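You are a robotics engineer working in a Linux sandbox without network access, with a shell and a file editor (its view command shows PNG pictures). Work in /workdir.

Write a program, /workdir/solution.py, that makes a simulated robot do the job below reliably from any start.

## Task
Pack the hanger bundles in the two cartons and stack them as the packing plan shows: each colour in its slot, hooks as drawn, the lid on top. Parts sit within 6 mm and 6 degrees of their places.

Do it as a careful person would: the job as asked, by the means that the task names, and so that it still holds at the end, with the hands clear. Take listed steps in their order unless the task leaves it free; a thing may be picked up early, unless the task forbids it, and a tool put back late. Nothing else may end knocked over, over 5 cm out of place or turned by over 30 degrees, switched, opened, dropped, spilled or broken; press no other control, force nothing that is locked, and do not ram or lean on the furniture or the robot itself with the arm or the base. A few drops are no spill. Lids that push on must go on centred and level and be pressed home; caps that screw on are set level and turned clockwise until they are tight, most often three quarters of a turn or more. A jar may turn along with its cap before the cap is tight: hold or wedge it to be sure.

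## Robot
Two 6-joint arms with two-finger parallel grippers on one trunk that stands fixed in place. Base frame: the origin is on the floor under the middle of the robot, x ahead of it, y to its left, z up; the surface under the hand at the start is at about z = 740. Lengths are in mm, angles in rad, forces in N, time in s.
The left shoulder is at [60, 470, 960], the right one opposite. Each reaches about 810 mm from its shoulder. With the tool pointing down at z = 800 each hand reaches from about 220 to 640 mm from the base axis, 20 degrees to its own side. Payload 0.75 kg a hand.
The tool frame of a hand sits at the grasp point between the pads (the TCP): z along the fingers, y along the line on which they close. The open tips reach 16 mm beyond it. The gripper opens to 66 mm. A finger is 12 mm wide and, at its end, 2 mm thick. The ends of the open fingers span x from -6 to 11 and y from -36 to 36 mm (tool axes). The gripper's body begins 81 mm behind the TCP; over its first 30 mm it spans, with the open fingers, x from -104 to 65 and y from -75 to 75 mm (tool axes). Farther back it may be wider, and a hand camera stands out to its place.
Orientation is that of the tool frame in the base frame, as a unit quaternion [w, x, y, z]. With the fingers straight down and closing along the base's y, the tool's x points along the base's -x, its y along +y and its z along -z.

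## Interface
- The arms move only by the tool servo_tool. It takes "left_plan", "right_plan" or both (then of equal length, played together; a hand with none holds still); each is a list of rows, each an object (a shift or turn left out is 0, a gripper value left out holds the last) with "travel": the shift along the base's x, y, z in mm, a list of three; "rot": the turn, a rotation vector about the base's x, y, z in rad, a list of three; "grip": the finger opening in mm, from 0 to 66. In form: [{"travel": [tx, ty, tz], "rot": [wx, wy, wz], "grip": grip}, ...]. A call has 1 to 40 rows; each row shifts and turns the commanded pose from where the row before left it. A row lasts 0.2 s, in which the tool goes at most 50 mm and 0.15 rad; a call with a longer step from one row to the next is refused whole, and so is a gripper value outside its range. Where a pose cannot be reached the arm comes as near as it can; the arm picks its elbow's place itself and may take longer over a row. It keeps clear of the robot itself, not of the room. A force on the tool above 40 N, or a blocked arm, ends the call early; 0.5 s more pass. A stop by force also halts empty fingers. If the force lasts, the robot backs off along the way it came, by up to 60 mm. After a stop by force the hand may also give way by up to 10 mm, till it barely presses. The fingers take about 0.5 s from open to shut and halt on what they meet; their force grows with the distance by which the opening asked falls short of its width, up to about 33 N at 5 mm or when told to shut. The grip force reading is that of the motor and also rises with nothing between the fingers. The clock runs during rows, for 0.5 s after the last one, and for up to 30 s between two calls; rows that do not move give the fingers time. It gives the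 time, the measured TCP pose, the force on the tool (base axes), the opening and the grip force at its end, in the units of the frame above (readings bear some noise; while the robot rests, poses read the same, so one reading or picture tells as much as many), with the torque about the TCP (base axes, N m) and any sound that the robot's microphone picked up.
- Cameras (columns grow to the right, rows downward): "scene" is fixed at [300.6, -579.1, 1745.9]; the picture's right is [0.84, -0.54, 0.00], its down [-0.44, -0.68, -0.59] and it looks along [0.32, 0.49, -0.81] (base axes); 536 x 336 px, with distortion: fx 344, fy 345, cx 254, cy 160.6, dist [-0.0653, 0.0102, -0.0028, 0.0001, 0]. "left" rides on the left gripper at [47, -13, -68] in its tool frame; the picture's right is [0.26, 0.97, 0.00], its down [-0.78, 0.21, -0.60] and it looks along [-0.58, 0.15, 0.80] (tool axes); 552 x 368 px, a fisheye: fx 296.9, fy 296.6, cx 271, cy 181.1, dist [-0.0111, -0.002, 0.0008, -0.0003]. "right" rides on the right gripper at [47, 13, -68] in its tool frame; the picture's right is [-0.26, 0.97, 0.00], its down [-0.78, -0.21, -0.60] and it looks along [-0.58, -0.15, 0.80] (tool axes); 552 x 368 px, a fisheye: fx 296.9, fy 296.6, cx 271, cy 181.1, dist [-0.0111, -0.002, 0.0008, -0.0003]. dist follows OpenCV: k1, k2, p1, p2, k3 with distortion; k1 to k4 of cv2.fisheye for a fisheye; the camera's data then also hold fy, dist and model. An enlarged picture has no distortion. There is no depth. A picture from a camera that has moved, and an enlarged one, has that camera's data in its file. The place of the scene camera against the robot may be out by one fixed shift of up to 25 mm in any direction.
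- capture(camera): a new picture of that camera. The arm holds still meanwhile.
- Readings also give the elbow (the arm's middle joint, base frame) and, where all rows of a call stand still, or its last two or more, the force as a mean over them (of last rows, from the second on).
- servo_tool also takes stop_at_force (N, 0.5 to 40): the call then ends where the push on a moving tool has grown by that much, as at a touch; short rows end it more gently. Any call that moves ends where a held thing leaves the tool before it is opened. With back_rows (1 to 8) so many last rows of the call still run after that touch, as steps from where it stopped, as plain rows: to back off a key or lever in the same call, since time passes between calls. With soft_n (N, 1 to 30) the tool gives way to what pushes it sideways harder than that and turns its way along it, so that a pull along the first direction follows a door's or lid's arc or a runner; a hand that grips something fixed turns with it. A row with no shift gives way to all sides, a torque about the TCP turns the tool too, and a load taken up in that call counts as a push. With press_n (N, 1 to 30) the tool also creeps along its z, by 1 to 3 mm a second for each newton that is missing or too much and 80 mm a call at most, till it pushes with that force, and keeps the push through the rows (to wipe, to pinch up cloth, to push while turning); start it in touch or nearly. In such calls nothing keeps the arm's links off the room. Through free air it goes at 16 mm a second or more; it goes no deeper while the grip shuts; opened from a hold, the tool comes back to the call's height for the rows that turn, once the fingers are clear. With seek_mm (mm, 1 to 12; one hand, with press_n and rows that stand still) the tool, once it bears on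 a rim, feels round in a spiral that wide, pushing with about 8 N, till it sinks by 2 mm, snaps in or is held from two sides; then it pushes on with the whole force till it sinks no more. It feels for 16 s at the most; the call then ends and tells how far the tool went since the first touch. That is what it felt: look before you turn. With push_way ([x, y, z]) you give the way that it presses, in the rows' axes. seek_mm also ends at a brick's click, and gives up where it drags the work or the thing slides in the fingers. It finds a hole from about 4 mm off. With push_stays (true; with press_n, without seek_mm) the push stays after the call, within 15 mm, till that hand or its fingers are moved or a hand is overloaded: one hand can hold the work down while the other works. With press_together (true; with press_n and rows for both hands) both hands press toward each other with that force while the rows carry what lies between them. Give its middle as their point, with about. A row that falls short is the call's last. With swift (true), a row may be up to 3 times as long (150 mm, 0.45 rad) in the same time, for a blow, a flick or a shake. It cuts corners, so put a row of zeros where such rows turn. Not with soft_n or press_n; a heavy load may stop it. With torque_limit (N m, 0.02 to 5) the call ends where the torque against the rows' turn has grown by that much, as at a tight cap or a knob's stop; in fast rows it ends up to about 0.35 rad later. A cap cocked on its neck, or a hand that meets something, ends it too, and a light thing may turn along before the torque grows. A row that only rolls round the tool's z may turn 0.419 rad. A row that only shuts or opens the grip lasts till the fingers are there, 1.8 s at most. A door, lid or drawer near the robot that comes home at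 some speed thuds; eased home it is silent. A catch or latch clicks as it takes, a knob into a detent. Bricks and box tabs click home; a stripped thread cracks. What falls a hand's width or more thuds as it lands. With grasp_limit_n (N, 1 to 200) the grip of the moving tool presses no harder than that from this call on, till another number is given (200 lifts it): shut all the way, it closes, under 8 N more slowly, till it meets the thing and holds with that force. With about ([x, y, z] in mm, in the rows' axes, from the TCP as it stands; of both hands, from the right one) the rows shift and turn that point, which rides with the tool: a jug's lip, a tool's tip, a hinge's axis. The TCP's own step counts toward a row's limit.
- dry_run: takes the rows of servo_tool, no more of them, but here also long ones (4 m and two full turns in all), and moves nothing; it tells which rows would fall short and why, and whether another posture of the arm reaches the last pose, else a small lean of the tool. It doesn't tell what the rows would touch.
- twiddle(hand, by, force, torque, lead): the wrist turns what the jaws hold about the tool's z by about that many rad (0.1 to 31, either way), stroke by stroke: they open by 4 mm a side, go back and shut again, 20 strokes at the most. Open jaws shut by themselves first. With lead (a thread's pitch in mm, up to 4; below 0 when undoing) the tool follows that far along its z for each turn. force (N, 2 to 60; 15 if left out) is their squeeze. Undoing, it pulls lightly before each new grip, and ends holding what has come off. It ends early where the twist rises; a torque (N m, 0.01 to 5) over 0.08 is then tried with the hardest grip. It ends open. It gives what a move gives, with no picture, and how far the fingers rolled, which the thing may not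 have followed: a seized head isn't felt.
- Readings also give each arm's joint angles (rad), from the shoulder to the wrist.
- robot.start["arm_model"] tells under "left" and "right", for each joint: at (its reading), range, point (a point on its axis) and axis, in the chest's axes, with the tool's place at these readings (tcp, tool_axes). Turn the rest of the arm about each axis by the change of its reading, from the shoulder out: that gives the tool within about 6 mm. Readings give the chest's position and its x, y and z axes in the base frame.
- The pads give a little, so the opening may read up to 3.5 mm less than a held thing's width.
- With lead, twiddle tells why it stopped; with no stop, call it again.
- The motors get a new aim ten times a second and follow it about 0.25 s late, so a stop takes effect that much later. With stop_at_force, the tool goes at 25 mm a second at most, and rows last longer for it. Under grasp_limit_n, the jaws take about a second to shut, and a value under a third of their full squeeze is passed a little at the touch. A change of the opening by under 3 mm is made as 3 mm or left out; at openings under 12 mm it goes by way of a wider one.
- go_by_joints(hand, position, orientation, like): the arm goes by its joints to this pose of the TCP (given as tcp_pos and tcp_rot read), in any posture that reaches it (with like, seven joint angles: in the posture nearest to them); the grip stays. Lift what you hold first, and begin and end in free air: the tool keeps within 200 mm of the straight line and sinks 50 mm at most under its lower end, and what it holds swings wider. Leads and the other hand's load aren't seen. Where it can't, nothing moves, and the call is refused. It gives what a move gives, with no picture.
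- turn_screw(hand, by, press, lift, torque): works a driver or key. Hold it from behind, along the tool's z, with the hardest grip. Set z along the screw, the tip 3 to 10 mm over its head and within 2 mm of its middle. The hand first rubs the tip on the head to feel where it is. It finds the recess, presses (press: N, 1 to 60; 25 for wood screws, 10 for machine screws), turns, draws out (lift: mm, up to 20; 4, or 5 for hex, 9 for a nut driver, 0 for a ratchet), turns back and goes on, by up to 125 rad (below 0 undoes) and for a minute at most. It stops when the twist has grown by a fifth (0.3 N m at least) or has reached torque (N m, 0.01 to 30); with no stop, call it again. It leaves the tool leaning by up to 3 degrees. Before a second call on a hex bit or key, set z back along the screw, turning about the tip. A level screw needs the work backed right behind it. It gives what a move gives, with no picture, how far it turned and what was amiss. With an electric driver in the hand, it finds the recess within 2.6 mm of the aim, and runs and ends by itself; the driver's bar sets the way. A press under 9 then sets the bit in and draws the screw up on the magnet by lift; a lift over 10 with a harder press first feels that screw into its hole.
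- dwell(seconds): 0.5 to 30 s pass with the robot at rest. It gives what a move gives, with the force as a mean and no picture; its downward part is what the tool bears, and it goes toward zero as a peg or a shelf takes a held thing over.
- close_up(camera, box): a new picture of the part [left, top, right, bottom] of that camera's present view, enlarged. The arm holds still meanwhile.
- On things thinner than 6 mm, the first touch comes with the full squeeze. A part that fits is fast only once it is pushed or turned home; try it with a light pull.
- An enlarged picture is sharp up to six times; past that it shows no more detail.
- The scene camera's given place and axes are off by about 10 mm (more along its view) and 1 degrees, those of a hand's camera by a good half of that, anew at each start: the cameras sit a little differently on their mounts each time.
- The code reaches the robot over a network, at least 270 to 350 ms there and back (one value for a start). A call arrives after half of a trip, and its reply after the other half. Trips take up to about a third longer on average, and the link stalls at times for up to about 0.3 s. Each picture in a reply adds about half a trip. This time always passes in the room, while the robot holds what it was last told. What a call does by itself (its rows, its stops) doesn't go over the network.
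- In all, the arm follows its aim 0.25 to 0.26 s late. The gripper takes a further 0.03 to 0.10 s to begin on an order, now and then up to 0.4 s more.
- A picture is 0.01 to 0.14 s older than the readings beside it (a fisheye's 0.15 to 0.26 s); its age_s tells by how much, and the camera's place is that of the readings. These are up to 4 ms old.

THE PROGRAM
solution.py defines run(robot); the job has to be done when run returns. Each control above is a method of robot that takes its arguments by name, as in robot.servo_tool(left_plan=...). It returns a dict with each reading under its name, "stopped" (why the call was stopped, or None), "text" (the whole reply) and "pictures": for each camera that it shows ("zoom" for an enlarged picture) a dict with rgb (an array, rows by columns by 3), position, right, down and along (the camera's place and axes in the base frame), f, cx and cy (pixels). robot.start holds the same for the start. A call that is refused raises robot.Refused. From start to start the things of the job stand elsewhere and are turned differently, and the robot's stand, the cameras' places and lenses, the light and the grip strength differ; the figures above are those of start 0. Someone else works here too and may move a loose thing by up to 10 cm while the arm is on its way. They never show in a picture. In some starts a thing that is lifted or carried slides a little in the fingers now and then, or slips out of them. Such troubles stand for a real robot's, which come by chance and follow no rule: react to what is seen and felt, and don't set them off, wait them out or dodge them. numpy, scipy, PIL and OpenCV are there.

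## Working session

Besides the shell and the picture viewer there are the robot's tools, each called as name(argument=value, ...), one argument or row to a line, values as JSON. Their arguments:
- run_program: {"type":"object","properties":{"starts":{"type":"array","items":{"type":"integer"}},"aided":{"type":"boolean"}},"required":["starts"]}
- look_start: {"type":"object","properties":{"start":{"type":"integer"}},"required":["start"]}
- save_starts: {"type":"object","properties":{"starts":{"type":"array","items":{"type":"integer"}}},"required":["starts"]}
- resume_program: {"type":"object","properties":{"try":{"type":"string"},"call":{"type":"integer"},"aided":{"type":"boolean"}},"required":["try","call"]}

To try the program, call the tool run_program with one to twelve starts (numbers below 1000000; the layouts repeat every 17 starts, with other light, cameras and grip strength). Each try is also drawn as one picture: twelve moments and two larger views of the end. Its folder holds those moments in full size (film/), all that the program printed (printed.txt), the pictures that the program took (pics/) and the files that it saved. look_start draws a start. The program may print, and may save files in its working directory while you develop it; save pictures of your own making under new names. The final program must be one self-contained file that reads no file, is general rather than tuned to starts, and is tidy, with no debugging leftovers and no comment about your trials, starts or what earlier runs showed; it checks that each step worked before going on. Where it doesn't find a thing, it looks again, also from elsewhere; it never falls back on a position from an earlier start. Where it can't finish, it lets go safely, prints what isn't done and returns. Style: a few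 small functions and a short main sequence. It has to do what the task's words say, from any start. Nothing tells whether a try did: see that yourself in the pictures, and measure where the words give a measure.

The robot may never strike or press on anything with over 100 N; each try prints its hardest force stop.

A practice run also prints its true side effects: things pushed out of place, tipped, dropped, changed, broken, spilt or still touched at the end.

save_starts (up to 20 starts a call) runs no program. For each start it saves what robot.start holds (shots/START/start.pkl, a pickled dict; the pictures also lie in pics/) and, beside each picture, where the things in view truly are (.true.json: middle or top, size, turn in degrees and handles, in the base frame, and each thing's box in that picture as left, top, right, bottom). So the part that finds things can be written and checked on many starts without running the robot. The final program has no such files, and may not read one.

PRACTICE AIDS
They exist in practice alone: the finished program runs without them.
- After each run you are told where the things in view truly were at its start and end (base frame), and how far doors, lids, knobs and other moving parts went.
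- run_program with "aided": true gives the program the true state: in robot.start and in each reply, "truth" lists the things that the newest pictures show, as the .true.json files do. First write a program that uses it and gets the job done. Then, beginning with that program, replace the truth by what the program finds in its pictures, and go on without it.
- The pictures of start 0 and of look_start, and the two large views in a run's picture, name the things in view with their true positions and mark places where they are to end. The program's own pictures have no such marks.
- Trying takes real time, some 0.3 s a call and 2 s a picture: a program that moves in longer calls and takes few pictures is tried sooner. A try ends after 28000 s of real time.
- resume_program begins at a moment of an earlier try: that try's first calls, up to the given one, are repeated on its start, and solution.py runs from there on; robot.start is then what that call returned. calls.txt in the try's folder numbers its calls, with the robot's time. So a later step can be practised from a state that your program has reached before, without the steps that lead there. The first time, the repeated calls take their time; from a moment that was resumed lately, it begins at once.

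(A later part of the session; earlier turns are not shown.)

```bash
cd /workdir && cat src/55_finding.py src/60_planning.py src/65_reading.py
```

```text
# ------------------------------------------------------------------- finding

CELL, BORDER = 5, 56
GROUND = np.moveaxis(np.mgrid[-30:1330:CELL, -930:930:CELL], 0, -1)
YAWS = np.arange(36) * np.pi / 36
CREST = np.array([(s * x, 0, z) for s in (-1, 1) for x, z in [(8, 125), (17, 118), *((x, 73 - .364 * x) for x in range(30, 125, 13))]])


class Search:
    """Tries shapes at every yaw and place on the table in one view."""

    def __init__(self, view):
        self.view, self.layers = view, {}
        self.picture = cv2.GaussianBlur(view.channels, (0, 0), .8)
        self.picture[view.covered > 0] = np.nan

    def shifted(self, cell, channel):
        """What the view shows at that many cells from each place."""
        x, y, level = cell
        if level not in self.layers:
            points = np.dstack([GROUND, np.full(GROUND.shape[:2], TABLE + level * CELL)])
            pixels = self.view.project(apply(inv(self.view.pose()), points))
            self.layers[level] = np.moveaxis(self.view.at(self.picture, pixels), 2, 0).copy()
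        return self.layers[level][channel, BORDER + x:x - BORDER, BORDER + y:y - BORDER]

    def scores(self, pairs, channels, full, yaws=YAWS):
        """How much higher the view is at the first point of each pair than at the second."""
        cells = np.round(apply(pose(yaw=yaws)[:, None], pairs) / CELL).astype(int)
        return np.array([sum(np.nan_to_num(np.clip(self.shifted(a, c) - self.shifted(b, c), -full, full), copy=False)
                             for (a, b), c in zip(turned, channels)) for turned in cells]) / (full * len(pairs))

    def places(self, shape, height):
        """The likeliest poses of a carton, the lid or the card that high over the table."""
        edges, yaws = shape.placed(pose(z=height)).edges[::len(shape.edges) // 80], YAWS - np.pi * (shape is CARD)
        ways = edges[:, 6:9] / norm(edges[:, 6:9])[:, None]
        pairs = edges[:, None, :3] + [[4], [-7]] * ways[:, None]
        return (raised(T, height) for T in peaks(self.scores(pairs, edges[:, 9].astype(int), .15, yaws), yaws, .15))

    def racks(self):
        """The likeliest poses of a row of seven bundles."""
        pairs = [(p, p + (0, aside, 0)) for p in CREST for aside in (-20, 20)]
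        pairs += [((s * 118, 0, 24), (s * x, 0, 11)) for s in (-1, 1) for x in (140, 145, 150, 155)]
        pairs = np.add(pairs, (0, 0, RACK_FLOOR))
        single = np.max([self.scores(pairs, [c] * len(pairs), .25) for c in COLOURS.values()], 0)
        slots = np.round(apply(pose(yaw=YAWS), RACK_SLOTS[:, :3, 3])[..., :2] / CELL).astype(int)
        rows = [sum(np.roll(layer, -cell, (0, 1)) for cell in cells) / 7 for layer, cells in zip(single, slots)]
        return peaks(np.array(rows), YAWS, .4)


def peaks(scores, yaws, least):
    """The best poses that lie well apart."""
    for _ in range(8):
        k, i, j = np.unravel_index(scores.argmax(), scores.shape)
        if scores[k, i, j] < least:
            return
        yield pose(*GROUND[BORDER + i, BORDER + j], TABLE, yaws[k])
        scores[np.arange(k - 3, k + 4) % len(yaws), max(i - 4, 0):i + 5, max(j - 4, 0):j + 5] = -1


# ------------------------------------------------------------------ planning

FIXED = [box((-400, 1300), (-1200, 1200), (0, TABLE)), box((-400, 185), (-650, 650), (0, 835)),
         box((-400, -40), (-150, 150), (0, 1600)), box((-40, 135), (400, 540), (0, 1010)),
         box((-40, 135), (-540, -400), (0, 1010))]
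UNKNOWN = box((200, 1000), (-650, 650), (TABLE, 900))
BODY_POINTS = surface(FOREARM, 45), surface(HAND, 28), surface(FINGERS, 28)
JOINT_MM = np.array([450, 450, 350, 130, 190, 110])
MARGIN, STEP_COST = 15, 3
SET_DOWN = spread(3, 3, .6, .15, .15, 1.5)


class Thing:
    """Something that rides on a base: a place of its own, an arm or another thing."""

    def __init__(self, name, shape, base=None, offset=np.eye(4), colour=None):
        self.name, self.shape, self.base, self.offset, self.colour, self.misses = name, shape, base, offset, colour, 0

    def pose(self):
        return self.base.pose() @ self.offset

    def centre(self):
        return (self.pose() @ self.shape.hull[0])[:3, 3]

    def model(self, T=np.eye(4)):
        return self.shape.placed(T, COLOURS.get(self.colour, LIGHT))

    def rest_on(self, base, T):
        self.base, self.offset = base, inv(base.pose()) @ T

    def rides(self, *others):
        return self in others or isinstance(self.base, Thing) and self.base.rides(*others)


class Station:
    """Where a thing rests on a base, how far above that it is let go and is just clear, and where it comes in."""

    def __init__(self, base, rest=np.eye(4), drop=0, hover=12, aside=0):
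        self.base, self.rest, self.aside = base, rest, aside
        self.ways = raised(rest, [drop, hover, hover]) @ move(Y, [0, 0, aside])

    def poses(self):
        return self.base.pose() @ self.ways


def on_table(x, y, yaw):
    return Station(Place(pose(x, y, TABLE, yaw), SET_DOWN))


def on_carton(carton, height, yaw=0):
    return Station(carton, pose(z=height, yaw=yaw), -1, CARTON_HIGH - height + 5)


def in_carton(carton, slot, entry):
    rest = pose(0, (3 - slot) * SLOT_PITCH, FLOOR)
    return Station(carton, rest, 38, TOOTH_TIPS - FLOOR + 9, (slot - entry) * SLOT_PITCH)


def in_rack(rack, slot, turn):
    return Station(rack, slot @ move(RZ, turn), 10, RACK_TIPS - RACK_FLOOR + 8)


def body_points(arm, q):
    """Points on the forearm, the hand and the fingers."""
    frames = arm.frames(q)
    return [apply(frames[..., link, :, :], points) for link, points in zip((9, 14, 14), BODY_POINTS)]


def reach_costs(arms, shape, ways, grasps):
    """Strain of each arm and grasp over the poses of stations."""
    tools = ways[..., None, :, :] @ grasps
    tools = np.concatenate([tools, tools[..., :1, :, :, :] @ shape.back], -4)
    return np.concatenate([strain(arm.solve(tools)).max(-2) for arm in arms], -1)


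def route(arm, start, goal, obstacles, load=None, hold=np.eye(4)):
    """Joint waypoints around the obstacles that keep a load upright, or None."""
    def clearance(q):
        points = body_points(arm, q) + ([apply(arm.tool(q) @ hold, load.points)] if load else [])
        return gaps(np.concatenate(points, -2), obstacles).min(-1)

    def allowed(q):
        near_ends = norm((q[:, None] - ends) * JOINT_MM) / 5 + end_gaps - 3
        level = (arm.tool(q) @ hold)[:, 2, 2] > (least_level if load else -2)
        return level & (clearance(q) > np.minimum(near_ends.min(1), MARGIN))

    ends = np.array([start, goal])
    end_gaps, least_level = clearance(ends), min(.92, (arm.tool(start) @ hold)[2, 2] - .02)
    for width in (0, 50, 90, 140):
        count = 3 * width
        T = arm.tool(start + np.clip(RANDOM.uniform(-.2, 1.2, (count, 1)), 0, 1) * (goal - start)) @ hold
        shift = RANDOM.normal([0, 0, width], width, (count, 3))
        T[:, :3, :3] = pose(yaw=RANDOM.normal(0, width / 150, count) + (yaw_of(T) if load else 0))[:, :3, :3] @ (
            np.eye(3) if load else T[:, :3, :3])
        T[:, :3, 3] += shift
        nodes = arm.solve(T @ inv(hold))
        nodes = nodes[within_reach(nodes)]
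        path = shortest_way(np.vstack([ends, nodes[allowed(nodes)]]), allowed)
        if path is not None:
            return path


def shortest_way(nodes, allowed):
    """From node 0 to node 1 by straight joint moves, each checked only when it is wanted."""
    lengths, checked = norm((nodes[:, None] - nodes) * JOINT_MM) + 40, set()
    for _ in range(150):
        after = dijkstra(lengths, indices=1, return_predecessors=True)[1]
        if after[0] < 0:
            return None
        way = [0]
        while way[-1] != 1:
            i, j = way[-1], after[way[-1]]
            if (i, j) not in checked and not allowed(np.linspace(nodes[i], nodes[j], int(lengths[i, j] / 16))).all():
                lengths[i, j] = lengths[j, i] = np.inf
                break
            checked.add((i, j))
            way.append(j)
        else:
            return nodes[way[1:]]


class Planner:
    """Chooses grasps, ways and places for the arms among the things."""

    def __init__(self, arms):
        self.arms, self.stock, self.missing, self.table = arms, [], [], None
        arms[0].other, arms[1].other = arms[::-1]

    @property
    def things(self):
        return [thing for thing in self.stock if not thing.rides(*self.missing)]

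    def hulls(self, *without):
        """Boxes around the things, and around where the missing ones may be."""
        known = [thing.pose() @ thing.shape.hull for thing in self.things if not thing.rides(*without)]
        vague = [thing.pose() @ grown(thing.shape.hull[0], (100, 100, 0)) if thing.base else UNKNOWN for thing in self.missing]
        return np.vstack([FIXED, *known, np.reshape(vague, (-1, 4, 4))])

    def obstacles(self, arm, *without):
        return np.vstack([self.hulls(*without), arm.other.boxes()])

    def room(self, thing, spots):
        """How clear of the others and how far inside the known table a thing would stand at (x, y, yaw)."""
        foot = surface(thing.shape.hull[:1] @ np.diag([1, 1, 1e-3, 1]), 48)
        foot = np.unique(foot[abs(apply(inv(thing.shape.hull[0]), foot)).max(1) > .99] * [1, 1, 0], axis=0)
        points = apply(pose(spots[:, 0], spots[:, 1], TABLE + 25, spots[:, 2]), foot)
        inside = np.minimum(points[..., :2] - self.table[0], self.table[1] - points[..., :2]).min((1, 2))
        return gaps(points, self.hulls(thing)).min(1), inside

    def stops(self, thing):
        """Free places on the table or in the racks at which a thing can be taken anew."""
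        if thing.shape is BUNDLE:
            slots = [in_rack(rack, slot, turn) for rack in self.things if rack.shape is RACK for slot in RACK_SLOTS for turn in TURNS]
            taken = np.array([other.pose() @ BUNDLE.hull[0] for other in self.things if other.shape is BUNDLE and other is not thing])
            return [slot for slot in slots if gaps(apply(slot.poses()[0], BUNDLE.feet), taken).min() > 10]
        spots = RANDOM.uniform([*self.table[0], -np.pi], [*self.table[1], np.pi], (3000, 3))
        spots = np.vstack([spots, [*thing.pose()[:2, 3], yaw_of(thing.pose())] + RANDOM.normal(0, [50, 50, .7], (300, 3))])
        clear, inside = self.room(thing, spots)
        return [on_table(*spot) for spot in RANDOM.permutation(spots[(clear > MARGIN + 3) & (inside > -10)])[:160]]

    def stack_spot(self, carton, tiers):
        """The (x, y, yaw) from which the slots of both tiers are easiest to fill with their bundles."""
        spots = np.mgrid[self.table[0, 0] + 60:740:22, -450:450:15, -np.pi:np.pi:np.pi / 12].reshape(3, -1).T
        for step in (1, .4, .15):
            clear, inside = self.room(carton, spots)
            usable = (clear > 7) & (inside > -40)
            spots, costs = spots[usable], ((25 - clear) / 14) ** 2 + (np.minimum(inside, 0) / 22) ** 2
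            costs = costs[usable] + sum(self.tier_costs(spots, NESTED * i, bundles) for i, bundles in enumerate(tiers))
            if not np.isfinite(costs).any():
                raise Trouble('no place for the stack')
            best = spots[np.argsort(costs)[:10]]
            spots = np.vstack([best, best.repeat(40, 0) + RANDOM.normal(0, step * np.array([12, 10, .1]), (400, 3))])
        return best[0]

    def tier_costs(self, spots, height, bundles):
        ways = pose(0, [[-3 * SLOT_PITCH], [3 * SLOT_PITCH]], [TOOTH_TIPS + 8, CARTON_HIGH + MARGIN + 3])
        tools = pose(spots[:, 0], spots[:, 1], TABLE + height, spots[:, 2])[:, None, None] @ ways
        costs = np.concatenate([strain(arm.solve(tools[..., None, :, :] @ BUNDLE.grasps)) for arm in self.arms], -1)
        put = np.maximum(costs[:, :, 0].max(1), costs[:, :, 1].min(1)) + np.tile(BUNDLE.effort, 2)
        ways = np.array([self.open_way(bundle, Station(bundle)).poses() for bundle in bundles])
        take, turned = (reach_costs(self.arms, BUNDLE, ways @ move(RZ, turn), BUNDLE.grasps) for turn in (0, np.pi))
        by_a_stop = STEP_COST + (put + np.minimum(take, turned).min(0)).min(1)
        return np.minimum((put + take[:, None]).min(2), by_a_stop).mean(0)

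    def open_way(self, thing, station):
        """Raise a station's last pose until the thing is above all low things near it."""
        others = self.hulls(thing)
        others = others[others[:, 2, 3] + abs(others[:, 2, :3]).sum(1) < (station.base.pose() @ station.rest)[2, 3] + 145]
        for _ in range(40):
            if gaps(apply(station.poses()[2], thing.shape.points), others).min() > MARGIN + 1:
                break
            station.ways[2] = raised(station.ways[2], 4)
        return station

    def fits(self, arm, thing, grasp, station):
        """Whether the arm has room to hold a thing at a station and to come and go."""
        ways = station.poses()
        q = arm.solve(np.vstack([ways @ grasp, [ways[0] @ grasp @ thing.shape.back]]))
        forearm, hand, fingers = body_points(arm, q)
        others = self.hulls(thing)
        return (abs(np.diff(q[[3, 0, 1, 2]], axis=0)).max() < 1.2
                and gaps(np.hstack([forearm, hand]), others).min() > 2
                and gaps(hand[0], ways[0] @ thing.shape.hull).min() > 2
                and (thing.shape is BUNDLE or gaps(fingers, others).min() > 2))

    def first_move(self, thing, goals, stops):
        """The first arm and grasp, and all stations, of the moves that bring a thing to one of the goals."""
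        shape, stations = thing.shape, [self.open_way(thing, s) for s in (Station(thing), *goals, *stops)]
        holds = [(arm, grasp) for arm in self.arms for grasp in shape.grasps]
        ways = np.array([station.poses() for station in stations])
        costs = reach_costs(self.arms, shape, ways, shape.grasps)
        costs[1:] = np.maximum(costs[1:], reach_costs(self.arms, shape, ways[1:], shape.squared))
        costs, checked = costs + [[abs(station.aside) / 80] for station in stations], set()
        while chain := cheapest_chain(costs, np.tile(shape.effort, 2) + STEP_COST, len(goals)):
            for s, g in chain:
                if (s, g) not in checked and not self.fits(holds[g][0], thing, holds[g][1], stations[s]):
                    costs[s, g] = np.inf
                    break
                checked.add((s, g))
            else:
                s, g = chain[1]
                arm, grasp = holds[g]
                if route(arm, *arm.solve(ways[[0, s], 2] @ grasp), self.hulls(thing), shape, inv(grasp)) is not None:
                    return arm, grasp, [stations[0]] + [stations[s] for s, g in chain[1::2]]
                costs[0, g] = np.inf
        raise Trouble(f'no way to move the {thing.name}')


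def cheapest_chain(costs, effort, goals):
    """(station, grasp) at both ends of each move from station 0 to one of the goals that follow it."""
    to_go = np.full(len(costs), np.inf)
    to_go[1:goals + 1] = 0
    for _ in range(4):
        holding = (costs + to_go[:, None]).min(0) + effort
        to_go = np.minimum(to_go, (costs + holding).min(1))
    chain, s = [], 0
    while 0 < to_go[s] < np.inf:
        g = np.argmin(costs[s] + holding)
        chain.append((s, g))
        s = np.argmin(costs[:, g] + to_go)
        chain.append((s, g))
    return chain


# ------------------------------------------------------------------- reading

ARC = pose(0, 0, 84.5) @ move(RY, -35 * DEG)  # where a hook's closed side joins its neck


class Mark:
    """Points on a thing whose colours are votes on a question."""

    def __init__(self, thing, points, question=None, meanings=None, avoid=(), behind=(), near=900):
        self.thing, self.points, self.question, self.meanings, self.near = thing, points, question, meanings, near
        self.avoid, self.behind = np.reshape(avoid, (-1, 4, 4)), np.reshape(behind, (-1, 4, 4))

    def centre(self):
        return apply(self.thing.pose(), self.points).mean(0)

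    def plain(self, camera, screens):
        """Those of the points, in a camera's frame, that are near enough and that nothing hides or mimics."""
        T = inv(camera) @ self.thing.pose()
        points = apply(T, self.points)
        points = points[np.isnan(hits(points, T @ self.avoid)).all(0) & (norm(points) < self.near)]
        if len(self.behind):
            points = points[(hits(points, T @ self.behind) < 0).any(0)]
        return points[~(hits(points, inv(camera) @ screens) > 2).any(0)] if len(points) else points


def band_marks(carton, other):
    """On which side a carton has its band, and which carton has the yellow one."""
    for turn in TURNS:
        points = apply(move(RZ, turn), grid(range(-110, 111, 20), -91, (80, 95)))
        yield Mark(carton, points, carton, {'yellow': turn, 'green': turn, 'gold': np.pi - turn})
        yield Mark(carton, points, 'yellow', {'yellow': carton, 'green': other})


def plan_marks(card):
    """The band and the seven colours of each tier, and which way the hooks are drawn."""
    rows = 36 + 30.2 * np.arange(7)[::-1]
    for tier, x in enumerate((-158, -9.5)):
        strip = grid(x + np.array([-39, -36, 88, 91]), 0, (16, 20, 24, 28))
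        yield Mark(card, apply(CARD_LEAN, strip), ('band', tier), {c: c for c in ('yellow', 'green')})
        for slot, z in enumerate(rows):
            drawing = grid(x + np.arange(-15, 16, 5), 0, (z + 4, z + 7))
            yield Mark(card, apply(CARD_LEAN, drawing), (tier, slot), {c: c for c in COLOURS})
        for turn in TURNS:
            hooks = grid(x + np.cos(turn) * np.array([2.8, 4]), 0, rows + 17.3)
            yield Mark(card, apply(CARD_LEAN, hooks), 'hooks', dict.fromkeys(('blue', 'pink', 'gold'), turn), near=410)


def hook_marks(rack, bundles):
    """On which side each hook is closed: there its colour shows, on the open side what lies behind."""
    sides = [(bundle, turn, bundle.offset @ move(RZ, turn) @ ARC) for bundle in bundles for turn in TURNS]
    for bundle, turn, T in sides:
        avoid = [other @ box((0, 22), (-10, 10), (-4.5, 4.5)) for _, _, other in sides if other is not T]
        avoid += [b.offset @ grown(part, 1.2) for b in bundles if b.colour == bundle.colour for part in BUNDLE.boxes]
        behind = [b.offset @ grown(part, -1) for b in bundles if b.colour != 'white' for part in BUNDLE.boxes]
        meanings = {colour: turn if colour == bundle.colour else np.pi - turn for colour in COLOURS}
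        yield Mark(rack, apply(T, grid((8, 11, 14, 17), (-6, -3, 0, 3, 6), 0)), bundle, meanings, avoid,
                   behind if bundle.colour == 'white' else (), 450)


def leader(votes, lead=12):
    """The answer that has a clear lead, or None."""
    (first, most), (_, second) = (votes.most_common(2) + [(None, 0)] * 2)[:2]
    return first if most >= lead + 1.5 * second else None
```

```bash
cd /workdir && cat src/70_scene.py src/80_job.py
```

```text
# --------------------------------------------------------------------- scene

AREAS = [grid((230, 950), ys, (TABLE, 900)) for ys in ((-620, 150), (-150, 620))]
JUST_FOUND = spread(50, 50, .4, .05, .05, 6)
RESTING = spread(1.5, 1.5, .4, .1, .1, .5)
JUST_PUT = spread(3, 3, 3, 1.3, 1.3, 1.2)


class Eyes(Planner):
    """Moves the cameras and keeps the known things and the calibration up to date from each picture."""

    def __init__(self, robot):
        super().__init__([Arm(robot, name) for name in ('left', 'right')])
        self.robot, self.camera = robot, SceneCamera(robot.start['pictures']['scene'])
        self.overview = View(robot.start['pictures']['scene'], self.camera)
        self.survey, self.marks, self.votes = Survey(self.arms + [self.camera]), [], defaultdict(Counter)

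    def travel(self, arm, T, load=None, **options):
        goal = arm.solve(T)
        held = (load.shape, load.offset) if load else ()
        path = route(arm, arm.q, goal, self.obstacles(arm, load), *held) if within_reach(goal, 2 * DEG) else None
        if path is None:
            raise Trouble(f'no way for the {arm.name} arm')
        arm.follow(path, **options)

    def park(self, *arms):
        for arm in arms:
            T = pointing(270, 540 * arm.side, 1100, 0)
            if norm((arm.tool() - T)[:3, 3]) > 30:
                self.travel(arm, T, grip=66)

    def aim(self, arm, point, distance, marks=()):
        """Bring a hand's camera to a new view of a point that shows much of the marks; False if there is none."""
        around, spin = RANDOM.uniform(-np.pi, np.pi, (2, 4000))
        cameras = (pose(*point, around) @ move(RY, np.arccos(RANDOM.uniform(.35, 1, 4000)))
                   @ move(Z, distance * RANDOM.uniform(.8, 1.2, 4000)) @ move(RX, np.pi) @ move(RZ, spin) @ move(RX, -.17))
        q = arm.solve(cameras @ inv(arm.mount()))
        costs = strain(q) + abs(norm((q - arm.q) * JOINT_MM) - 350) / 500
        best = np.argsort(costs)[:min(200, np.isfinite(costs).sum())]
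        best = best[gaps(np.hstack(body_points(arm, q[best])), self.obstacles(arm)).min(-1, initial=999) > 50][:80]
        screens = self.screens(arm)
        for i in sorted(best, key=lambda i: costs[i] - sum(len(m.plain(cameras[i], screens)) ** .5 for m in marks))[:3]:
            path = route(arm, arm.q, q[i], self.obstacles(arm))
            if path is not None:
                arm.follow(path, grip=66, rest=1)
                return True
        return False

    def screens(self, eye, *without):
        """Boxes that may hide things from an eye."""
        return np.vstack([arm.boxes() for arm in self.arms if arm is not eye] + [
            thing.pose() @ thing.shape.boxes for thing in self.things if thing not in without])

    def look(self, arm):
        view = View(self.robot.capture(camera=arm.name)['pictures'][arm.name], arm)
        if arm.width > 60:
            sight_fingers(self.survey, view)
        view.cover_fingers()
        return view

    def zoom(self, points):
        pixels = self.overview.project(apply(inv(self.overview.pose()), points))
        size = np.array(self.overview.covered.shape[::-1]) - 1
        corners = [*np.clip(pixels.min(0) - 6, 0, size - 40), *np.clip(pixels.max(0) + 6, 40, size)]
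        reply = self.robot.close_up(camera='scene', box=[float(value) for value in corners])
        return View(reply['pictures']['zoom'], self.camera)

    def study(self, view):
        for thing in self.things:
            too_near = thing.shape is BUNDLE and norm(thing.centre() - view.pose()[:3, 3]) < 160
            if isinstance(thing.base, Place) and not too_near and (thing.shape is not RACK or self.marks):
                self.sight(view, thing)
        return view

    def sight(self, view, thing, narrow=1, sure=0):
        """Look for a thing where it is expected and, if it is there, learn from it."""
        parts = [part for part in self.things if part.base is thing and thing.shape is RACK]
        shape = joined([part.model(part.offset) for part in [thing] + parts])
        guess, cov = self.survey.expect(view, thing.base)
        fit = Fit(view, shape, guess, cov * narrow, inv(view.pose()) @ grown(self.screens(view.eye, thing, *parts), 1.5))
        if fit.share < thing.shape.trust + sure or fit.count < 25 + 700 * sure:
            thing.misses += len(fit.edges) > 80 and fit.share < .6 * thing.shape.trust
            return False
        self.survey.add(fit, thing.base)
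        thing.misses = 0
        self.read(view, thing, view.pose() @ fit.pose @ thing.offset)
        return True

    def read(self, view, thing, T):
        """Count the votes of the marks on a thing that the view shows at that pose."""
        camera, screens = thing.pose() @ inv(T) @ view.pose(), self.screens(view.eye)
        for mark in self.marks:
            if mark.thing is thing:
                tints = view.tints(mark.plain(camera, screens))
                self.votes[mark.question].update(mark.meanings[tint] for tint in tints if tint in mark.meanings)

    def views(self, arm, things):
        """Pictures of things: from an arm as it stands, from the scene camera, and from the other arm."""
        yield self.look(arm)
        points = np.vstack([surface(thing.pose() @ thing.shape.hull, 400) for thing in things])
        yield self.zoom(points)
        marks = [Mark(thing, thing.shape.edges[::6, :3]) for thing in things]
        target = (things[0].centre(), 280) if things[0].shape is BUNDLE else (points.mean(0), 400)
        for _ in range(4):
            if self.aim(arm.other, *target, marks):
                yield self.look(arm.other)

    def measure(self, arm, precision, *things):
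        """Locate things anew, in the hand or at rest, to about that many mm."""
        holds = {thing: thing.offset for thing in things if thing.base is arm}
        for thing in things:
            thing.misses = 0
            if thing in holds:
                thing.rest_on(Place(thing.pose(), carried(inv(thing.offset), thing.shape.give)), thing.pose())
            elif thing.base in self.survey.spans:
                thing.base = thing.base.again(RESTING)
        try:
            for view in self.views(arm, things):
                for thing, hold in holds.items():
                    thing.offset = inv(thing.base.first) @ arm.pose() @ hold  # a resting arm creeps
                self.study(view)
                vague = {thing: self.survey.vagueness(thing.base, thing.shape.feet) / precision for thing in things}
                if max(vague.values()) < 1 or any(thing.misses >= 2 for thing in things):
                    break
        finally:
            for thing in holds:
                self.survey.forget(thing.base)
                thing.rest_on(arm, thing.pose())
        self.park(arm.other)
        for thing in things:
            if thing.misses >= 2 or vague[thing] > 1.6:
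                thing.misses = 2
                raise Trouble(f'the {thing.name} is not seen where it should be')


class Scene(Eyes):
    """Finds the things and reads the plan."""

    def __init__(self, robot):
        super().__init__(robot)
        self.cartons, self.racks = ([Thing(name, shape) for _ in range(2)] for name, shape in (('carton', CARTON), ('rack', RACK)))
        self.lid, self.card = Thing('lid', LID), Thing('packing plan', CARD)
        self.stock = [*self.cartons, self.lid, self.card, *self.racks]
        self.missing, self.views_taken = list(self.stock), Counter()
        self.marks = [*band_marks(*self.cartons), *band_marks(*self.cartons[::-1]), *plan_marks(self.card)]

    def take_stock(self):
        """The carton of each tier with its colours from the back to the band."""
        for _ in range(3):
            self.explore()
            answers = {question: leader(votes) for question, votes in self.votes.items()}
            plan = [[answers[tier, slot] for slot in range(7)] for tier in range(2)]
            if sorted(plan[0] + plan[1]) == sorted(bundle.colour for bundle in self.bundles()):
                break
            for rack in self.racks:
                self.lose(rack)
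        else:
            raise Trouble('the bundles do not match the plan')
        for thing in self.cartons + self.bundles():
            thing.offset = thing.offset @ move(RZ, answers[thing] + answers['hooks'] * (thing.shape is BUNDLE))
        corners = surface(self.hulls()[len(FIXED):], 400)[:, :2]
        self.table, self.marks = np.array([corners.min(0), corners.max(0)]), []
        self.cartons.sort(key=lambda carton: (carton is answers['yellow']) != (answers['band', 0] == 'yellow'))
        for carton, name in zip(self.cartons, ('lower carton', 'upper carton')):
            carton.name = name
        return plan

    def bundles(self):
        return [thing for thing in self.stock if thing.shape is BUNDLE]

    def explore(self):
        """Look around until all things are found and read and the arms are calibrated."""
        for _ in range(4):
            self.drop_missed()
            if self.missing:
                self.park(*self.arms)
                for area in AREAS:
                    self.discover(self.zoom(area))
            for arm in self.arms:
                for _ in range(14):
                    if wishes := self.wishes(arm):
                        self.park(arm.other)
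                        self.inspect(arm, *wishes[RANDOM.integers(len(wishes))])
            if not self.missing and not self.unread():
                return
        raise Trouble(f'cannot make out the {(self.missing or [self.unread()[0].thing])[0].name}')

    def unread(self):
        return [mark for mark in self.marks if mark.thing in self.things and leader(self.votes[mark.question]) is None]

    def wishes(self, arm):
        """Points on an arm's side that its camera should see, with the distance and the marks there."""
        wishes, unread = [], self.unread()
        if self.views_taken[arm] < 10:
            wishes += [(thing.centre(), 400) for thing in self.things if thing.shape in (CARTON, LID)]
        if self.views_taken[arm] >= 4:
            wishes += [(mark.centre(), 210 if mark.thing.shape is RACK else 350, [m for m in unread if m.thing is mark.thing])
                       for mark in unread]
        for thing in self.missing * 2:
            anywhere = RANDOM.uniform([300, 0, 800], [850, 450, 800]) * [1, arm.side, 1]
            wishes.append((thing.centre() if thing.base else anywhere, 420))
        return [wish for wish in wishes if wish[0][1] * arm.side > -170]

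    def inspect(self, arm, *wish):
        if self.aim(arm, *wish):
            self.discover(self.look(arm))
            self.views_taken[arm] += 1
            self.drop_missed()
        if self.missing:
            self.discover(self.zoom(AREAS[RANDOM.integers(2)]))

    def drop_missed(self):
        """Give up the places of things that were twice not seen there."""
        for thing in self.things:
            if thing.misses >= 2:
                self.lose(thing)

    def lose(self, thing):
        self.missing.append(thing)
        if self.marks:
            thing.base = None
        if thing.shape is RACK:
            self.stock = [other for other in self.stock if other.base is not thing]
            self.marks = [mark for mark in self.marks if mark.thing is not thing]
        elif thing.shape is CARTON:
            self.votes[thing], self.votes['yellow'] = Counter(), Counter()

    def discover(self, view):
        self.study(view)
        search = Search(view) if self.missing else None
        for thing in self.missing:
            others = np.array([other.pose() for other in self.things] + [pose()])
            height = NESTED * any(other.base is thing and other.shape is CARTON for other in self.stock)
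            places = search.racks() if thing.shape is RACK else search.places(thing.shape, height)
            free = (T for T in places if norm((T - others)[:, :2, 3]).min() > 150)
            any(self.try_place(view, thing, T) for T in islice(free, 3))

    def try_place(self, view, thing, T):
        """Take a missing thing to stand at a pose, if the view bears that out."""
        before = thing.base, thing.offset, self.stock, self.missing
        if thing.base and thing.shape is not CARD and np.cos(yaw_of(T) - yaw_of(thing.pose())) < 0:
            T = T @ move(RZ, np.pi)
        thing.base, thing.offset = Place(T, JUST_FOUND), np.eye(4)
        self.missing = [other for other in self.missing if other is not thing]
        bundles = self.bundles_in(view, thing) if thing.shape is RACK else []
        self.stock = self.stock + bundles
        if len(bundles) == 7 * (thing.shape is RACK) and self.sight(view, thing, .04, .1):
            self.marks += hook_marks(thing, bundles)
            return True
        thing.base, thing.offset, self.stock, self.missing = before
        return False

    def bundles_in(self, view, rack):
        """The bundles whose colours the view plainly shows in the slots of a rack."""
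        bundles = []
        for slot in RACK_SLOTS:
            colour = leader(self.colours(view, rack, slot), 5)
            if colour in COLOURS:
                bundles.append(Thing(f'{colour} bundle', BUNDLE, rack, slot, str(colour)))
        return bundles

    def colours(self, view, thing, T=np.eye(4)):
        """The colours that a view shows along the top of a bundle at that pose on a thing."""
        return Counter(view.tints(Mark(thing, apply(T, CREST), near=np.inf).plain(view.pose(), self.screens(view.eye))))


# ------------------------------------------------------------------- the job

class Packer:
    """Moves things from station to station."""

    def __init__(self, scene):
        self.scene, self.width = scene, 0  # the opening when the held thing was last located

    def holds(self, arm, thing):
        return thing.base is arm and .55 < arm.width / thing.shape.thick < 1.5

    def slid(self, arm, thing):
        """Whether a bundle has moved along the tapered fingers."""
        return thing.shape is BUNDLE and thing.base is arm and abs(arm.width - self.width) > .35

    def check(self, arm, thing, precision, support=None):
        """Make sure of the hold on a thing, and measure it and the carton that it goes on or in."""
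        if thing.base is arm and not self.holds(arm, thing):
            raise Trouble(f'the {thing.name} is not in the hand')
        things = [thing] * (thing.shape is not BUNDLE or self.slid(arm, thing))
        things += [support] * (support in self.scene.cartons and thing.shape is not LID)
        if things:
            self.scene.measure(arm, precision, *things)
        if thing in things:
            self.width = arm.width

    def take(self, arm, thing, grasp, station):
        scene, shape = self.scene, thing.shape
        scene.park(arm.other)
        scene.travel(arm, thing.pose() @ grasp @ shape.back, grip=shape.wide)
        self.check(arm, thing, 1.3)
        arm.settle(thing.pose() @ grasp @ shape.back, (2.5, 2, 4))
        arm.go(thing.pose() @ grasp @ move(Z, -14), speed=16)
        self.check(arm, thing, 1.5)
        arm.go(thing.pose() @ grasp, speed=16, grip=shape.snug)
        arm.settle(thing.pose() @ grasp, (2, 1, 1.5))
        start, tools = thing.pose(), station.poses() @ grasp
        arm.grip(0)
        off = log(inv(arm.tool()) @ start @ grasp) * [1, 0, 1, 0, 1, 0]
        thing.base, thing.offset, self.width = arm, exp(off) @ inv(grasp), arm.width
        if self.holds(arm, thing):
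            arm.go(tools[1], raised(tools[2], 130 * abs(grasp[2, 1])))
        self.check(arm, thing, 2.5)

    def put(self, arm, thing, station):
        def tool(way, aside=0):
            return station.poses()[way] @ move(Y, aside) @ inv(thing.offset)

        shape, exact = thing.shape, station.base in self.scene.cartons
        if exact and shape is LID:
            self.scene.measure(arm, 1, station.base)  # before the lid hides it
        self.scene.travel(arm, tool(2), thing)
        for aside in (0, 0, 0, 2, -2):
            self.check(arm, thing, (1.3 if shape is BUNDLE else .9) if exact else 2.5, station.base)
            arm.settle(tool(2), (1.5, 3, 5), thing.offset, shape.feet)
            if self.lower(arm, thing, tool(2), tool(1, aside), 50):
                arm.settle(tool(1, aside), (1.5 if shape is BUNDLE else .9, .9, 2.5), thing.offset, shape.feet)
                if not self.slid(arm, thing) and self.lower(arm, thing, tool(1, aside), tool(0, aside), 19):
                    return self.release(arm, thing, station)
            arm.go(raised(arm.tool(), max(0, (tool(1) - arm.tool())[2, 3])), tool(2))
            self.width = 0
        raise Trouble(f'the {thing.name} does not go in')

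    def lower(self, arm, thing, top, bottom, stage):
        """Go down in stages of at most that many mm; False where the thing stands on something."""
        for target in np.linspace(top, bottom, 2 + int((top - bottom)[2, 3] / stage))[1:]:
            arm.go(target, speed=stage / 2)
            if not self.holds(arm, thing):
                raise Trouble(f'the {thing.name} is not in the hand')
            if ((arm.tool() - target) @ thing.offset)[2, 3] > 4 + stage / 12:
                return False
        return True

    def release(self, arm, thing, station):
        """Let go, draw back and see that the thing sits in its place."""
        shape, stacked = thing.shape, isinstance(station.base, Thing)
        arm.grip(shape.loose)
        rest = station.base.pose() @ station.rest
        thing.rest_on(station.base if shape is BUNDLE else Place(rest, JUST_PUT if stacked else SET_DOWN), rest)
        arm.go(arm.tool() @ shape.back)
        if shape is BUNDLE:
            return self.see_bundle(arm, thing)
        self.check(arm, thing, 1.3, station.base)
        if stacked and (abs(apply(inv(station.base.pose() @ station.rest) @ thing.pose(), shape.feet) - shape.feet) > (5, 5, 4)).any():
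            thing.rest_on(Place(thing.pose(), RESTING), thing.pose())
            raise Trouble(f'the {thing.name} is not seated')

    def see_bundle(self, arm, thing):
        pass

    def recover(self, arm, thing, stops):
        """Put a thing that is still held on a stop, or else set it down; draw back from it."""
        scene, shape = self.scene, thing.shape
        if thing.base is arm:
            grasp = inv(thing.offset)
            costs = reach_costs([arm], shape, np.array([stop.poses() for stop in stops]), grasp[None])[:, 0]
            usable = (stops[i] for i in np.argsort(costs) if costs[i] < np.inf and scene.fits(arm, thing, grasp, stops[i]))
            for stop in islice(usable, 3):
                with suppress(Trouble):
                    if self.holds(arm, thing):
                        arm.go(scene.open_way(thing, Station(thing, hover=0)).poses()[2] @ inv(thing.offset))
                        self.put(arm, thing, stop)
        if self.holds(arm, thing):
            arm.play([{'travel': [0, 0, -10]}] * 40, stop_at_force=12)
        if thing.base is arm:
            thing.rest_on(Place(thing.pose(), RESTING), thing.pose())
            thing.misses = 2
        arm.grip(shape.loose)
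        if gaps(arm.tool()[:3, 3], scene.hulls()) < 10:
            with suppress(Trouble):
                arm.go(arm.tool() @ shape.back)

    def bring(self, thing, goals):
        scene, later = self.scene, []
        for _ in range(9):
            scene.explore()
            stops = later[:-1] + scene.stops(thing)
            arm, grasp, (start, station, *later) = scene.first_move(thing, goals, stops)
            try:
                self.take(arm, thing, grasp, start)
                self.put(arm, thing, station)
                if station in goals:
                    return
            except Trouble as trouble:
                print(f'{trouble}: trying again')
                self.recover(arm, thing, stops)
        raise Trouble(f'the {thing.name} is not in its place')

    def pack(self, carton, bundles):
        shoulder = self.scene.arms[int(bundles[0].pose()[1, 3] < 0)].links[:3]
        slots = list(range(7))[::1 if apply(inv(carton.pose()), [shoulder])[0, 1] < 0 else -1]
        for i, slot in enumerate(slots):
            self.bring(bundles[slot], [in_carton(carton, slot, entry) for entry in slots[i:]])

    def stack(self, lower, upper):
        self.bring(upper, [on_carton(lower, NESTED)])
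        upper.base = upper.base.again(RESTING)
        lower.rest_on(upper, lower.pose())


def share_out(plan, racks, bundles):
    """The bundles for the slots of each carton, from the rack that suits it best."""
    tiers, left = [], list(bundles)
    for colours in plan:
        rack = max(racks, key=lambda rack: (Counter(colours) & Counter(b.colour for b in left if b.base is rack)).total())
        tiers.append([])
        for colour in colours:
            tiers[-1].append(max((b for b in left if b.colour == colour), key=lambda b: b.base is rack))
            left.remove(tiers[-1][-1])
    return tiers


def do_job(scene, packer):
    tiers = share_out(scene.take_stock(), scene.racks, scene.bundles())
    lower, upper = scene.cartons
    packer.bring(lower, [on_table(*scene.stack_spot(lower, tiers))])
    packer.pack(lower, tiers[0])
    packer.stack(lower, upper)
    packer.pack(upper, tiers[1])
    packer.bring(scene.lid, [on_carton(upper, LID_SEAT, turn) for turn in TURNS])
    scene.park(*scene.arms)
```

```bash
cd /workdir && cat devlog.py e6.py build.py; cat offline.py; cat replay.py; cat hw.py
```

```text
import time,traceback,os
from rec import Recorder
from lay import layout
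np.set_printoptions(precision=1,suppress=True,linewidth=190)
def tpose(t): return pose(t['centre'][0],t['centre'][1],t['centre'][2]-t['size'][2]/2,t['yaw']*DEG)
def xyz(T): return np.r_[T[:3,3],Rotation.from_matrix(T[:3,:3]).as_euler('ZYX',degrees=True)]
def tw(v): return np.r_[v[:3],v[3:]/DEG]
def sh(v): return '['+' '.join(f'{x:.1f}' for x in v)+']'
MID={BUNDLE:63.5,CARTON:76,LID:25}
_Fit=Fit
class Fit(_Fit):
    last=None
    def __init__(s,*a,**k): _Fit.__init__(s,*a,**k); Fit.last=s
class Logged(Scene):
    tag='survey'; focus=None; ready=False
    def __init__(s,robot):
        s.r=Recorder(robot); s.f=open('log.txt','w'); s.o=''; s.t0=time.process_time(); Scene.__init__(s,s.r)
        L=layout(int(os.getcwd().split('start')[-1])%17); s.L=L; s.true_racks=[]
        for sg in(1,-1):
            b=sorted([t for t in L if 'bundle' in t['name'] and t['centre'][1]*sg>0],key=lambda t:t['centre'][0])
            c=np.array([t['centre'] for t in b]); idx=[0,1,2,3,4,5,6] if len(b)==7 else [0,2,3,4,5,6] if norm(c[1]-c[0])>40 else [0,1,2,3,4,6]
            s.true_racks.append(np.polyfit(np.array(idx)-3,c[:,:2],1)[1])
    def say(s,t): print(f"{s.r.n:3d} {s.r.clock:4.0f}",t,file=s.f,flush=True)
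    def gauge(s):
        a=np.array(sorted([r.pose()[:2,3] for r in s.racks],key=lambda p:-p[1])); b=np.array(s.true_racks)
        ang=lambda p:np.arctan2(*(p[0]-p[1])[::-1]); return pose(*b.mean(0),0,ang(b)-ang(a))@pose(*-a.mean(0))
    def true(s,thing,L=None):
        if 'truth' not in s.r.last and not L: return None,''
        T=s.gauge()@thing.pose(); c=apply(T,[(0,0,MID[thing.shape])])[0]
        key=thing.colour or {'lower':'yellow','upper':'green'}.get(thing.name.split()[0],'lid')
        L=[t for t in L or s.r.last['truth'] if key in t['name']]
        if not L: return None,'unlisted'
        t=min(L,key=lambda t:norm(np.array(t['centre'])-c)); e=T[:3,:3].T@(np.array(t['centre'])-c); dy=wrap(t['yaw']*DEG-yaw_of(T))/DEG
        if thing.shape is LID: dy=(dy+90)%180-90
        if key=='white' and norm(e)>45: return None,'unlisted?'
        z=apply(T,thing.shape.feet)[:,2]; s.err=e,dy
        return t,f"err {sh(e)} yaw {dy:.1f} tilt {t['tilt']}/{np.degrees(np.arccos(min(1,T[2,2]))):.1f} low {t['foot_top_z'][0]:.0f}/{z.min():.0f}"
    def sight(s,view,thing,*a):
        ok=Scene.sight(s,view,thing,*a); f=Fit.last
        if (f.count>=25 and (not s.ready or thing in (s.focus or ()))) or a or (not ok and thing.misses and len(f.edges)>80): s.o+=f" {'+' if ok else '-'}{thing.name[:3]} {f.share:.2f}/{f.count}"+'!'*(thing.misses*(not a))
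        if a: s.say(f'    try {thing.name} {xyz(thing.pose())[:4]} {s.o}'); s.o=''
        return ok
    def study(s,view):
        s.o+=f' |{view.eye.name[0]}'; Scene.study(s,view); a=view.eye; hand=a in s.arms
        if s.focus: s.o+=' v'+sh([s.survey.vagueness(t.base,t.shape.feet) for t in s.focus])
        elif not s.ready or s.missing: s.say(f'   {s.o}'); s.o=''
        s.r.note('view',s.tag,a.name,view.pose(),hand and a.tool(),hand and a.mount(),hand and a.width,getattr(s,'subject',None),[(t.name,t.pose()) for t in s.things],s.gauge() if s.ready else None); return view
    def lose(s,t):
        s.say(f'!!! lose {t.name}'); Scene.lose(s,t)
    def measure(s,arm,precision,*things):
        s.focus=things; s.o=''; old=[t.pose() for t in things]
        try: Scene.measure(s,arm,precision,*things)
        finally:
            s.say(f'  {s.tag}{s.o}'); s.o=''; s.focus=None
            for t,T in zip(things,old): s.say(f'      {t.name[:5]} moved {sh(tw(log(inv(T)@t.pose())))} {s.true(t)[1]}')
    def take_stock(s):
        plan=Scene.take_stock(s); s.ready=True; worst=0; bad=0
        for t in s.things:
            if t.shape in MID:
                u,o=s.true(t,s.L)
                if u and not(t.colour=='white' and norm(s.err[0])>20):
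                    worst=max(worst,norm(s.err[0]))
                    if norm(s.err[0])>3 or abs(s.err[1])>2: s.say(f'BAD {t.name} {o}'); bad+=1
        ok=plan==[['blue','blue','pink','white','white','gold','gold'],['white','blue','gold','gold','pink','pink','white']]
        s.say(f"SURVEY views {list(s.views_taken.values())} worst {worst:.1f} bad {bad} plan {ok} hooks {dict(s.votes['hooks'])} cpu {time.process_time()-s.t0:.0f}"); return plan
    def first_move(s,thing,goals,stops):
        arm,g,sts=Scene.first_move(s,thing,goals,stops); st=sts[1]; w=st.poses(); s.subject=s.things.index(thing)
        s.say(f"{thing.name}: {arm.name} tilt {np.degrees(np.arccos(-g[2,2])):.0f} roll {np.arcsin(g[2,1])/DEG:.0f} at {g[:2,3].round()} from {xyz(thing.pose())[:2].round()} -> {'GOAL' if st in goals else 'stop'} {xyz(w[0])[:4].round()} aside {st.aside:.0f}")
        return arm,g,sts
FORCE=True
class LoggedPacker(Packer):
    def check(p,arm,thing,precision,support=None):
        s=p.scene
        if FORCE and thing.shape is BUNDLE and support is not None and p.holds(arm,thing) and not p.slid(arm,thing):
            off=thing.offset; s.tag='test'
            with suppress(Trouble): s.measure(arm,1.0,thing)
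            thing.offset=off; thing.misses=0
        s.tag={1.3:'before',1.5:'near',2.5:'held'}.get(precision) if support is None else 'over' if thing.base is arm else 'after'
        if p.slid(arm,thing): s.say(f'  !! SLID {p.width} {arm.width} {s.true(thing)[1]}')
        try: Packer.check(p,arm,thing,precision,support)
        finally:
            if thing.shape is BUNDLE and s.tag=='over' or thing.base is arm and not p.holds(arm,thing): s.say(f'  {s.tag} w {arm.width} {s.true(thing)[1]}')
    def lower(p,arm,thing,hover,rest,stage):
        s=p.scene; e0=apply(inv(hover@thing.offset)@thing.pose(),thing.shape.feet)-thing.shape.feet
        ok=Packer.lower(p,arm,thing,hover,rest,stage); e=log(inv(rest@thing.offset)@thing.pose())
        if stage<30 or not ok or abs(e[2])>5: s.say(f"  {'down' if ok else '!! STANDS'}{stage} from {sh(abs(e0).max(0))} to {sh(tw(e))} w {arm.width} f {s.r.last[arm.name+'_force']} {s.true(thing)[1]}")
        return ok
    def see_bundle(p,arm,thing):
        s=p.scene; s.tag='after'; v=s.study(s.look(arm)); s.o=''; s.say(f'  after {s.true(thing)[1]} {dict((str(k),n) for k,n in s.colours(v,thing).items())}')
    def recover(p,arm,thing,stops):
        s=p.scene; s.say(f'!!! RECOVER {sys.exc_info()[1]} width {arm.width} {s.true(thing)[1]}'); Packer.recover(p,arm,thing,stops)
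        if thing.shape is BUNDLE and thing.misses and 'truth' in s.r.last:
            s.r.dwell(seconds=1); s.tag='lost'; s.study(s.look(arm)); s.study(s.zoom(thing.centre()+grid((-200,200),(-200,200),0))); s.r.capture(camera='scene'); G=s.gauge()
            L=[t for t in s.r.last['truth'] if thing.colour in t['name'] and all(norm(np.array(t['centre'][:2])-(G@o.pose())[:2,3])>8 for o in s.things if o is not thing and o.colour==thing.colour)]
            s.say(f'!!! believed {xyz(G@thing.pose())} lies {[(t["centre"],t["yaw"],t["tilt"],t["foot_top_z"]) for t in L]}')
            if not L or L[0]['tilt']>8: raise SystemError('bundle lies badly')
            T=inv(G)@tpose(L[0]); thing.rest_on(min(s.racks+s.cartons,key=lambda r:norm((r.pose()-T)[:2,3])),T); thing.misses=0
import sys; sys.path.insert(0,'/workdir')
exec(open('/workdir/devlog.py').read())
def run(robot):
    s=Logged(robot)
    try: do_job(s,LoggedPacker(s)); s.say('DONE'); print('done')
    except Exception as e: s.say(f'TROUBLE {traceback.format_exc()}'); print('TROUBLE',e)
    s.r.capture(camera='scene')
import sys,glob
parts=sorted(glob.glob('/workdir/src/[0-9]*.py'))
s=''.join(open(p).read() for p in parts)
open('/workdir/core.py','w').write(s)
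for t in sys.argv[1:]: s+='\n\n'+open(t).read()
open('/workdir/solution.py','w').write(s)
from core import *
import pickle,sys,time
from lay import layout
def tpose(t): return pose(t['centre'][0],t['centre'][1],t['centre'][2]-t['size'][2]/2,t['yaw']*DEG)
def xyz(T): return np.r_[T[:3,3],Rotation.from_matrix(T[:3,:3]).as_euler('ZYX',degrees=True)]
np.set_printoptions(precision=1,suppress=True,linewidth=190)
class N: rows=calls=moves=0; thick=0
def follow(s,path,speed=42,grip=None,rest=0): N.rows+=len(s.paced(np.vstack([s.q,path]),speed)); N.calls+=1; s.q=np.array(path[-1])
def grip(s,w): N.calls+=2; s.width=w or N.thick
Arm.follow=follow; Arm.grip=grip
class Off(Scene):
    def measure(s,*a): pass
    def explore(s): pass
    def take_stock(s):
        L=s.L; J=lambda T:T@pose(*RANDOM.normal(0,s.jit,2),0,RANDOM.normal(0,s.jit/200))
        g=lambda n:tpose([t for t in L if n in t['name']][0]); s.missing=[]; s.marks=[]
        for t,n in zip(s.cartons+[s.lid],('yellow','green','lid')): t.base=Place(J(g(n)),RESTING); t.name=n
        s.card.base=Place(pose(*g('lid')[:3,3])@pose(140,20,0,-np.pi/2),RESTING)
        for sg,rack in zip((1,-1),s.racks):
            b=sorted([t for t in L if 'bundle' in t['name'] and t['centre'][1]*sg>0],key=lambda t:t['centre'][0])
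            c=np.array([t['centre'] for t in b]); idx=[0,1,2,3,4,5,6] if len(b)==7 else [0,2,3,4,5,6] if norm(c[1]-c[0])>40 else [0,1,2,3,4,6]
            k=np.polyfit(np.array(idx)-3,c[:,:2],1); rack.base=Place(J(pose(*k[1],740,np.arctan2(k[0,1],k[0,0])-np.pi/2)),RESTING)
            for i in range(7):
                t=b[idx.index(i)] if i in idx else dict(name='white hanger bundle',yaw=-90); c=t['name'].split()[0]
                s.stock.append(Thing(c+f" {'LR'[sg<0]}{i}",BUNDLE,rack,RACK_SLOTS[i]@move(RZ,np.pi*(t['yaw']>0)),c))
        corners=surface(s.hulls()[len(FIXED):],400)[:,:2]; s.table=np.array([corners.min(0),corners.max(0)])
        return [['blue','blue','pink','white','white','gold','gold'],['white','blue','gold','gold','pink','pink','white']]
    def first_move(s,thing,goals,stops):
        t=time.time(); arm,g,sts=Scene.first_move(s,thing,goals,stops); st=sts[1]; w=st.poses(); N.thick=thing.shape.thick; N.moves+=1
        if V>1 or V and thing.shape is not BUNDLE: print(f"   {thing.name}: {arm.name} tilt {np.degrees(np.arccos(-g[2,2])):.0f} roll {np.arcsin(g[2,1])/DEG:.0f} at {g[:2,3].round()} -> {'GOAL' if st in goals else 'stop'} {xyz(w[0])[:4].round()} aside {st.aside:.0f} up {sts[0].ways[2][2,3]:.0f},{w[2][2,3]-w[0][2,3]:.0f} ({time.time()-t:.1f}s)")
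        return arm,g,sts
class P(Packer):
    def see_bundle(s,*a): pass
V=sys.argv.count('-v'); Off.jit=sum(float(a[2:]) for a in sys.argv if a[:2]=='-j')
if __name__=='__main__':
  for k in [int(a) for a in sys.argv[1:] if a[0]!='-'] or range(17):
    class R: start=pickle.load(open(f'shots/{k}/start.pkl','rb'))
    s=Off(R); s.L=layout(k); t=time.time(); N.rows=N.calls=N.moves=0
    try: do_job(s,P(s)); print(k,f'ok {time.time()-t:.0f}s rows {N.rows} calls {N.calls} moves {N.moves}',flush=True)
    except Trouble as e: print(k,'FAILED',e,flush=True)
from dbg import *
class Done(Exception): pass
class Replay:
    def __init__(s,d,upto=1e9):
        s.L=[x for x in rec.load(d) if x[1]!='note']; s.i=0; s.start=s.fill(s.L[0][3]); s.upto=upto; s.last=s.start
    def fill(s,r): return dict(r,pictures={k:rec.pic(v) for k,v in r.get('pictures',{}).items()})
    def __getattr__(s,name):
        def call(**kw):
            s.i+=1
            if s.i>=min(len(s.L),s.upto) or s.L[s.i][1]!=name: raise Done(s.i,name)
            s.last=s.fill(s.L[s.i][3]); return s.last
        return call
from ds import *
SH={'carton':CARTON,'lid':LID,'plan':CARD,'rack':RACK,'bundle':BUNDLE}
def shape_of(n): return SH[n.split()[-1]]
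def groups(runs):
    """held-bundle measurements: lists of views"""
    out=[]
    for d in runs:
        L=rec.load(d); I=items(d); G={n:kw[9] for n,name,kw,r in L if name=='note'}; Q={}; last=None
        class R: start=L[0][3]
        arms=[Arm(R,h) for h in('left','right')]
        for n,name,kw,r in L:
            if name=='servo_tool':
                for a in arms: a.read(r)
            if name in('capture','close_up'): Q[n]={a.name:a.boxes() for a in arms},{a.name:a.width for a in arms}
        cur=None
        for it in I:
            if it['thing'] is None or it['tag'] not in('test','over','held') or 'bundle' not in it['poses'][it['thing']][0]: cur=None; continue
            it['G']=G[it['n']]; it['arms']=Q[it['n']][0]; it['col']=it['poses'][it['thing']][0].split()[0]; it['st']=int(d.split('start')[1])
            if it['arm']!='scene' and it['eye'].width<20: cur=[it]; out.append(cur)
            elif cur: cur.append(it)
    return [g for g in out if len(g)>1]
def getview(it): return view(it) if it['arm']!='scene' else View(rec.pic(it['pic']),it['eye'])
def screens(it):
    return np.vstack([b for h,b in it['arms'].items() if h!=it['arm']]+[P@shape_of(n).boxes for i,(n,P) in enumerate(it['poses']) if i!=it['thing']])
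def truth(it,T):
    c=apply(it['G']@T,[(0,0,63.5)])[0]; L=[t for t in it['truth'] if it['col'] in t['name'] and norm(np.array(t['centre'])-c)<25]
    if not L: return np.full(5,np.nan)
    t=min(L,key=lambda t:norm(np.array(t['centre'])-c)); W=it['G']@T
    return np.r_[W[:3,:3].T@(np.array(t['centre'])-c),wrap(t['yaw']*DEG-yaw_of(W))/DEG,t['tilt']-np.degrees(np.arccos(min(1,W[2,2])))]
```

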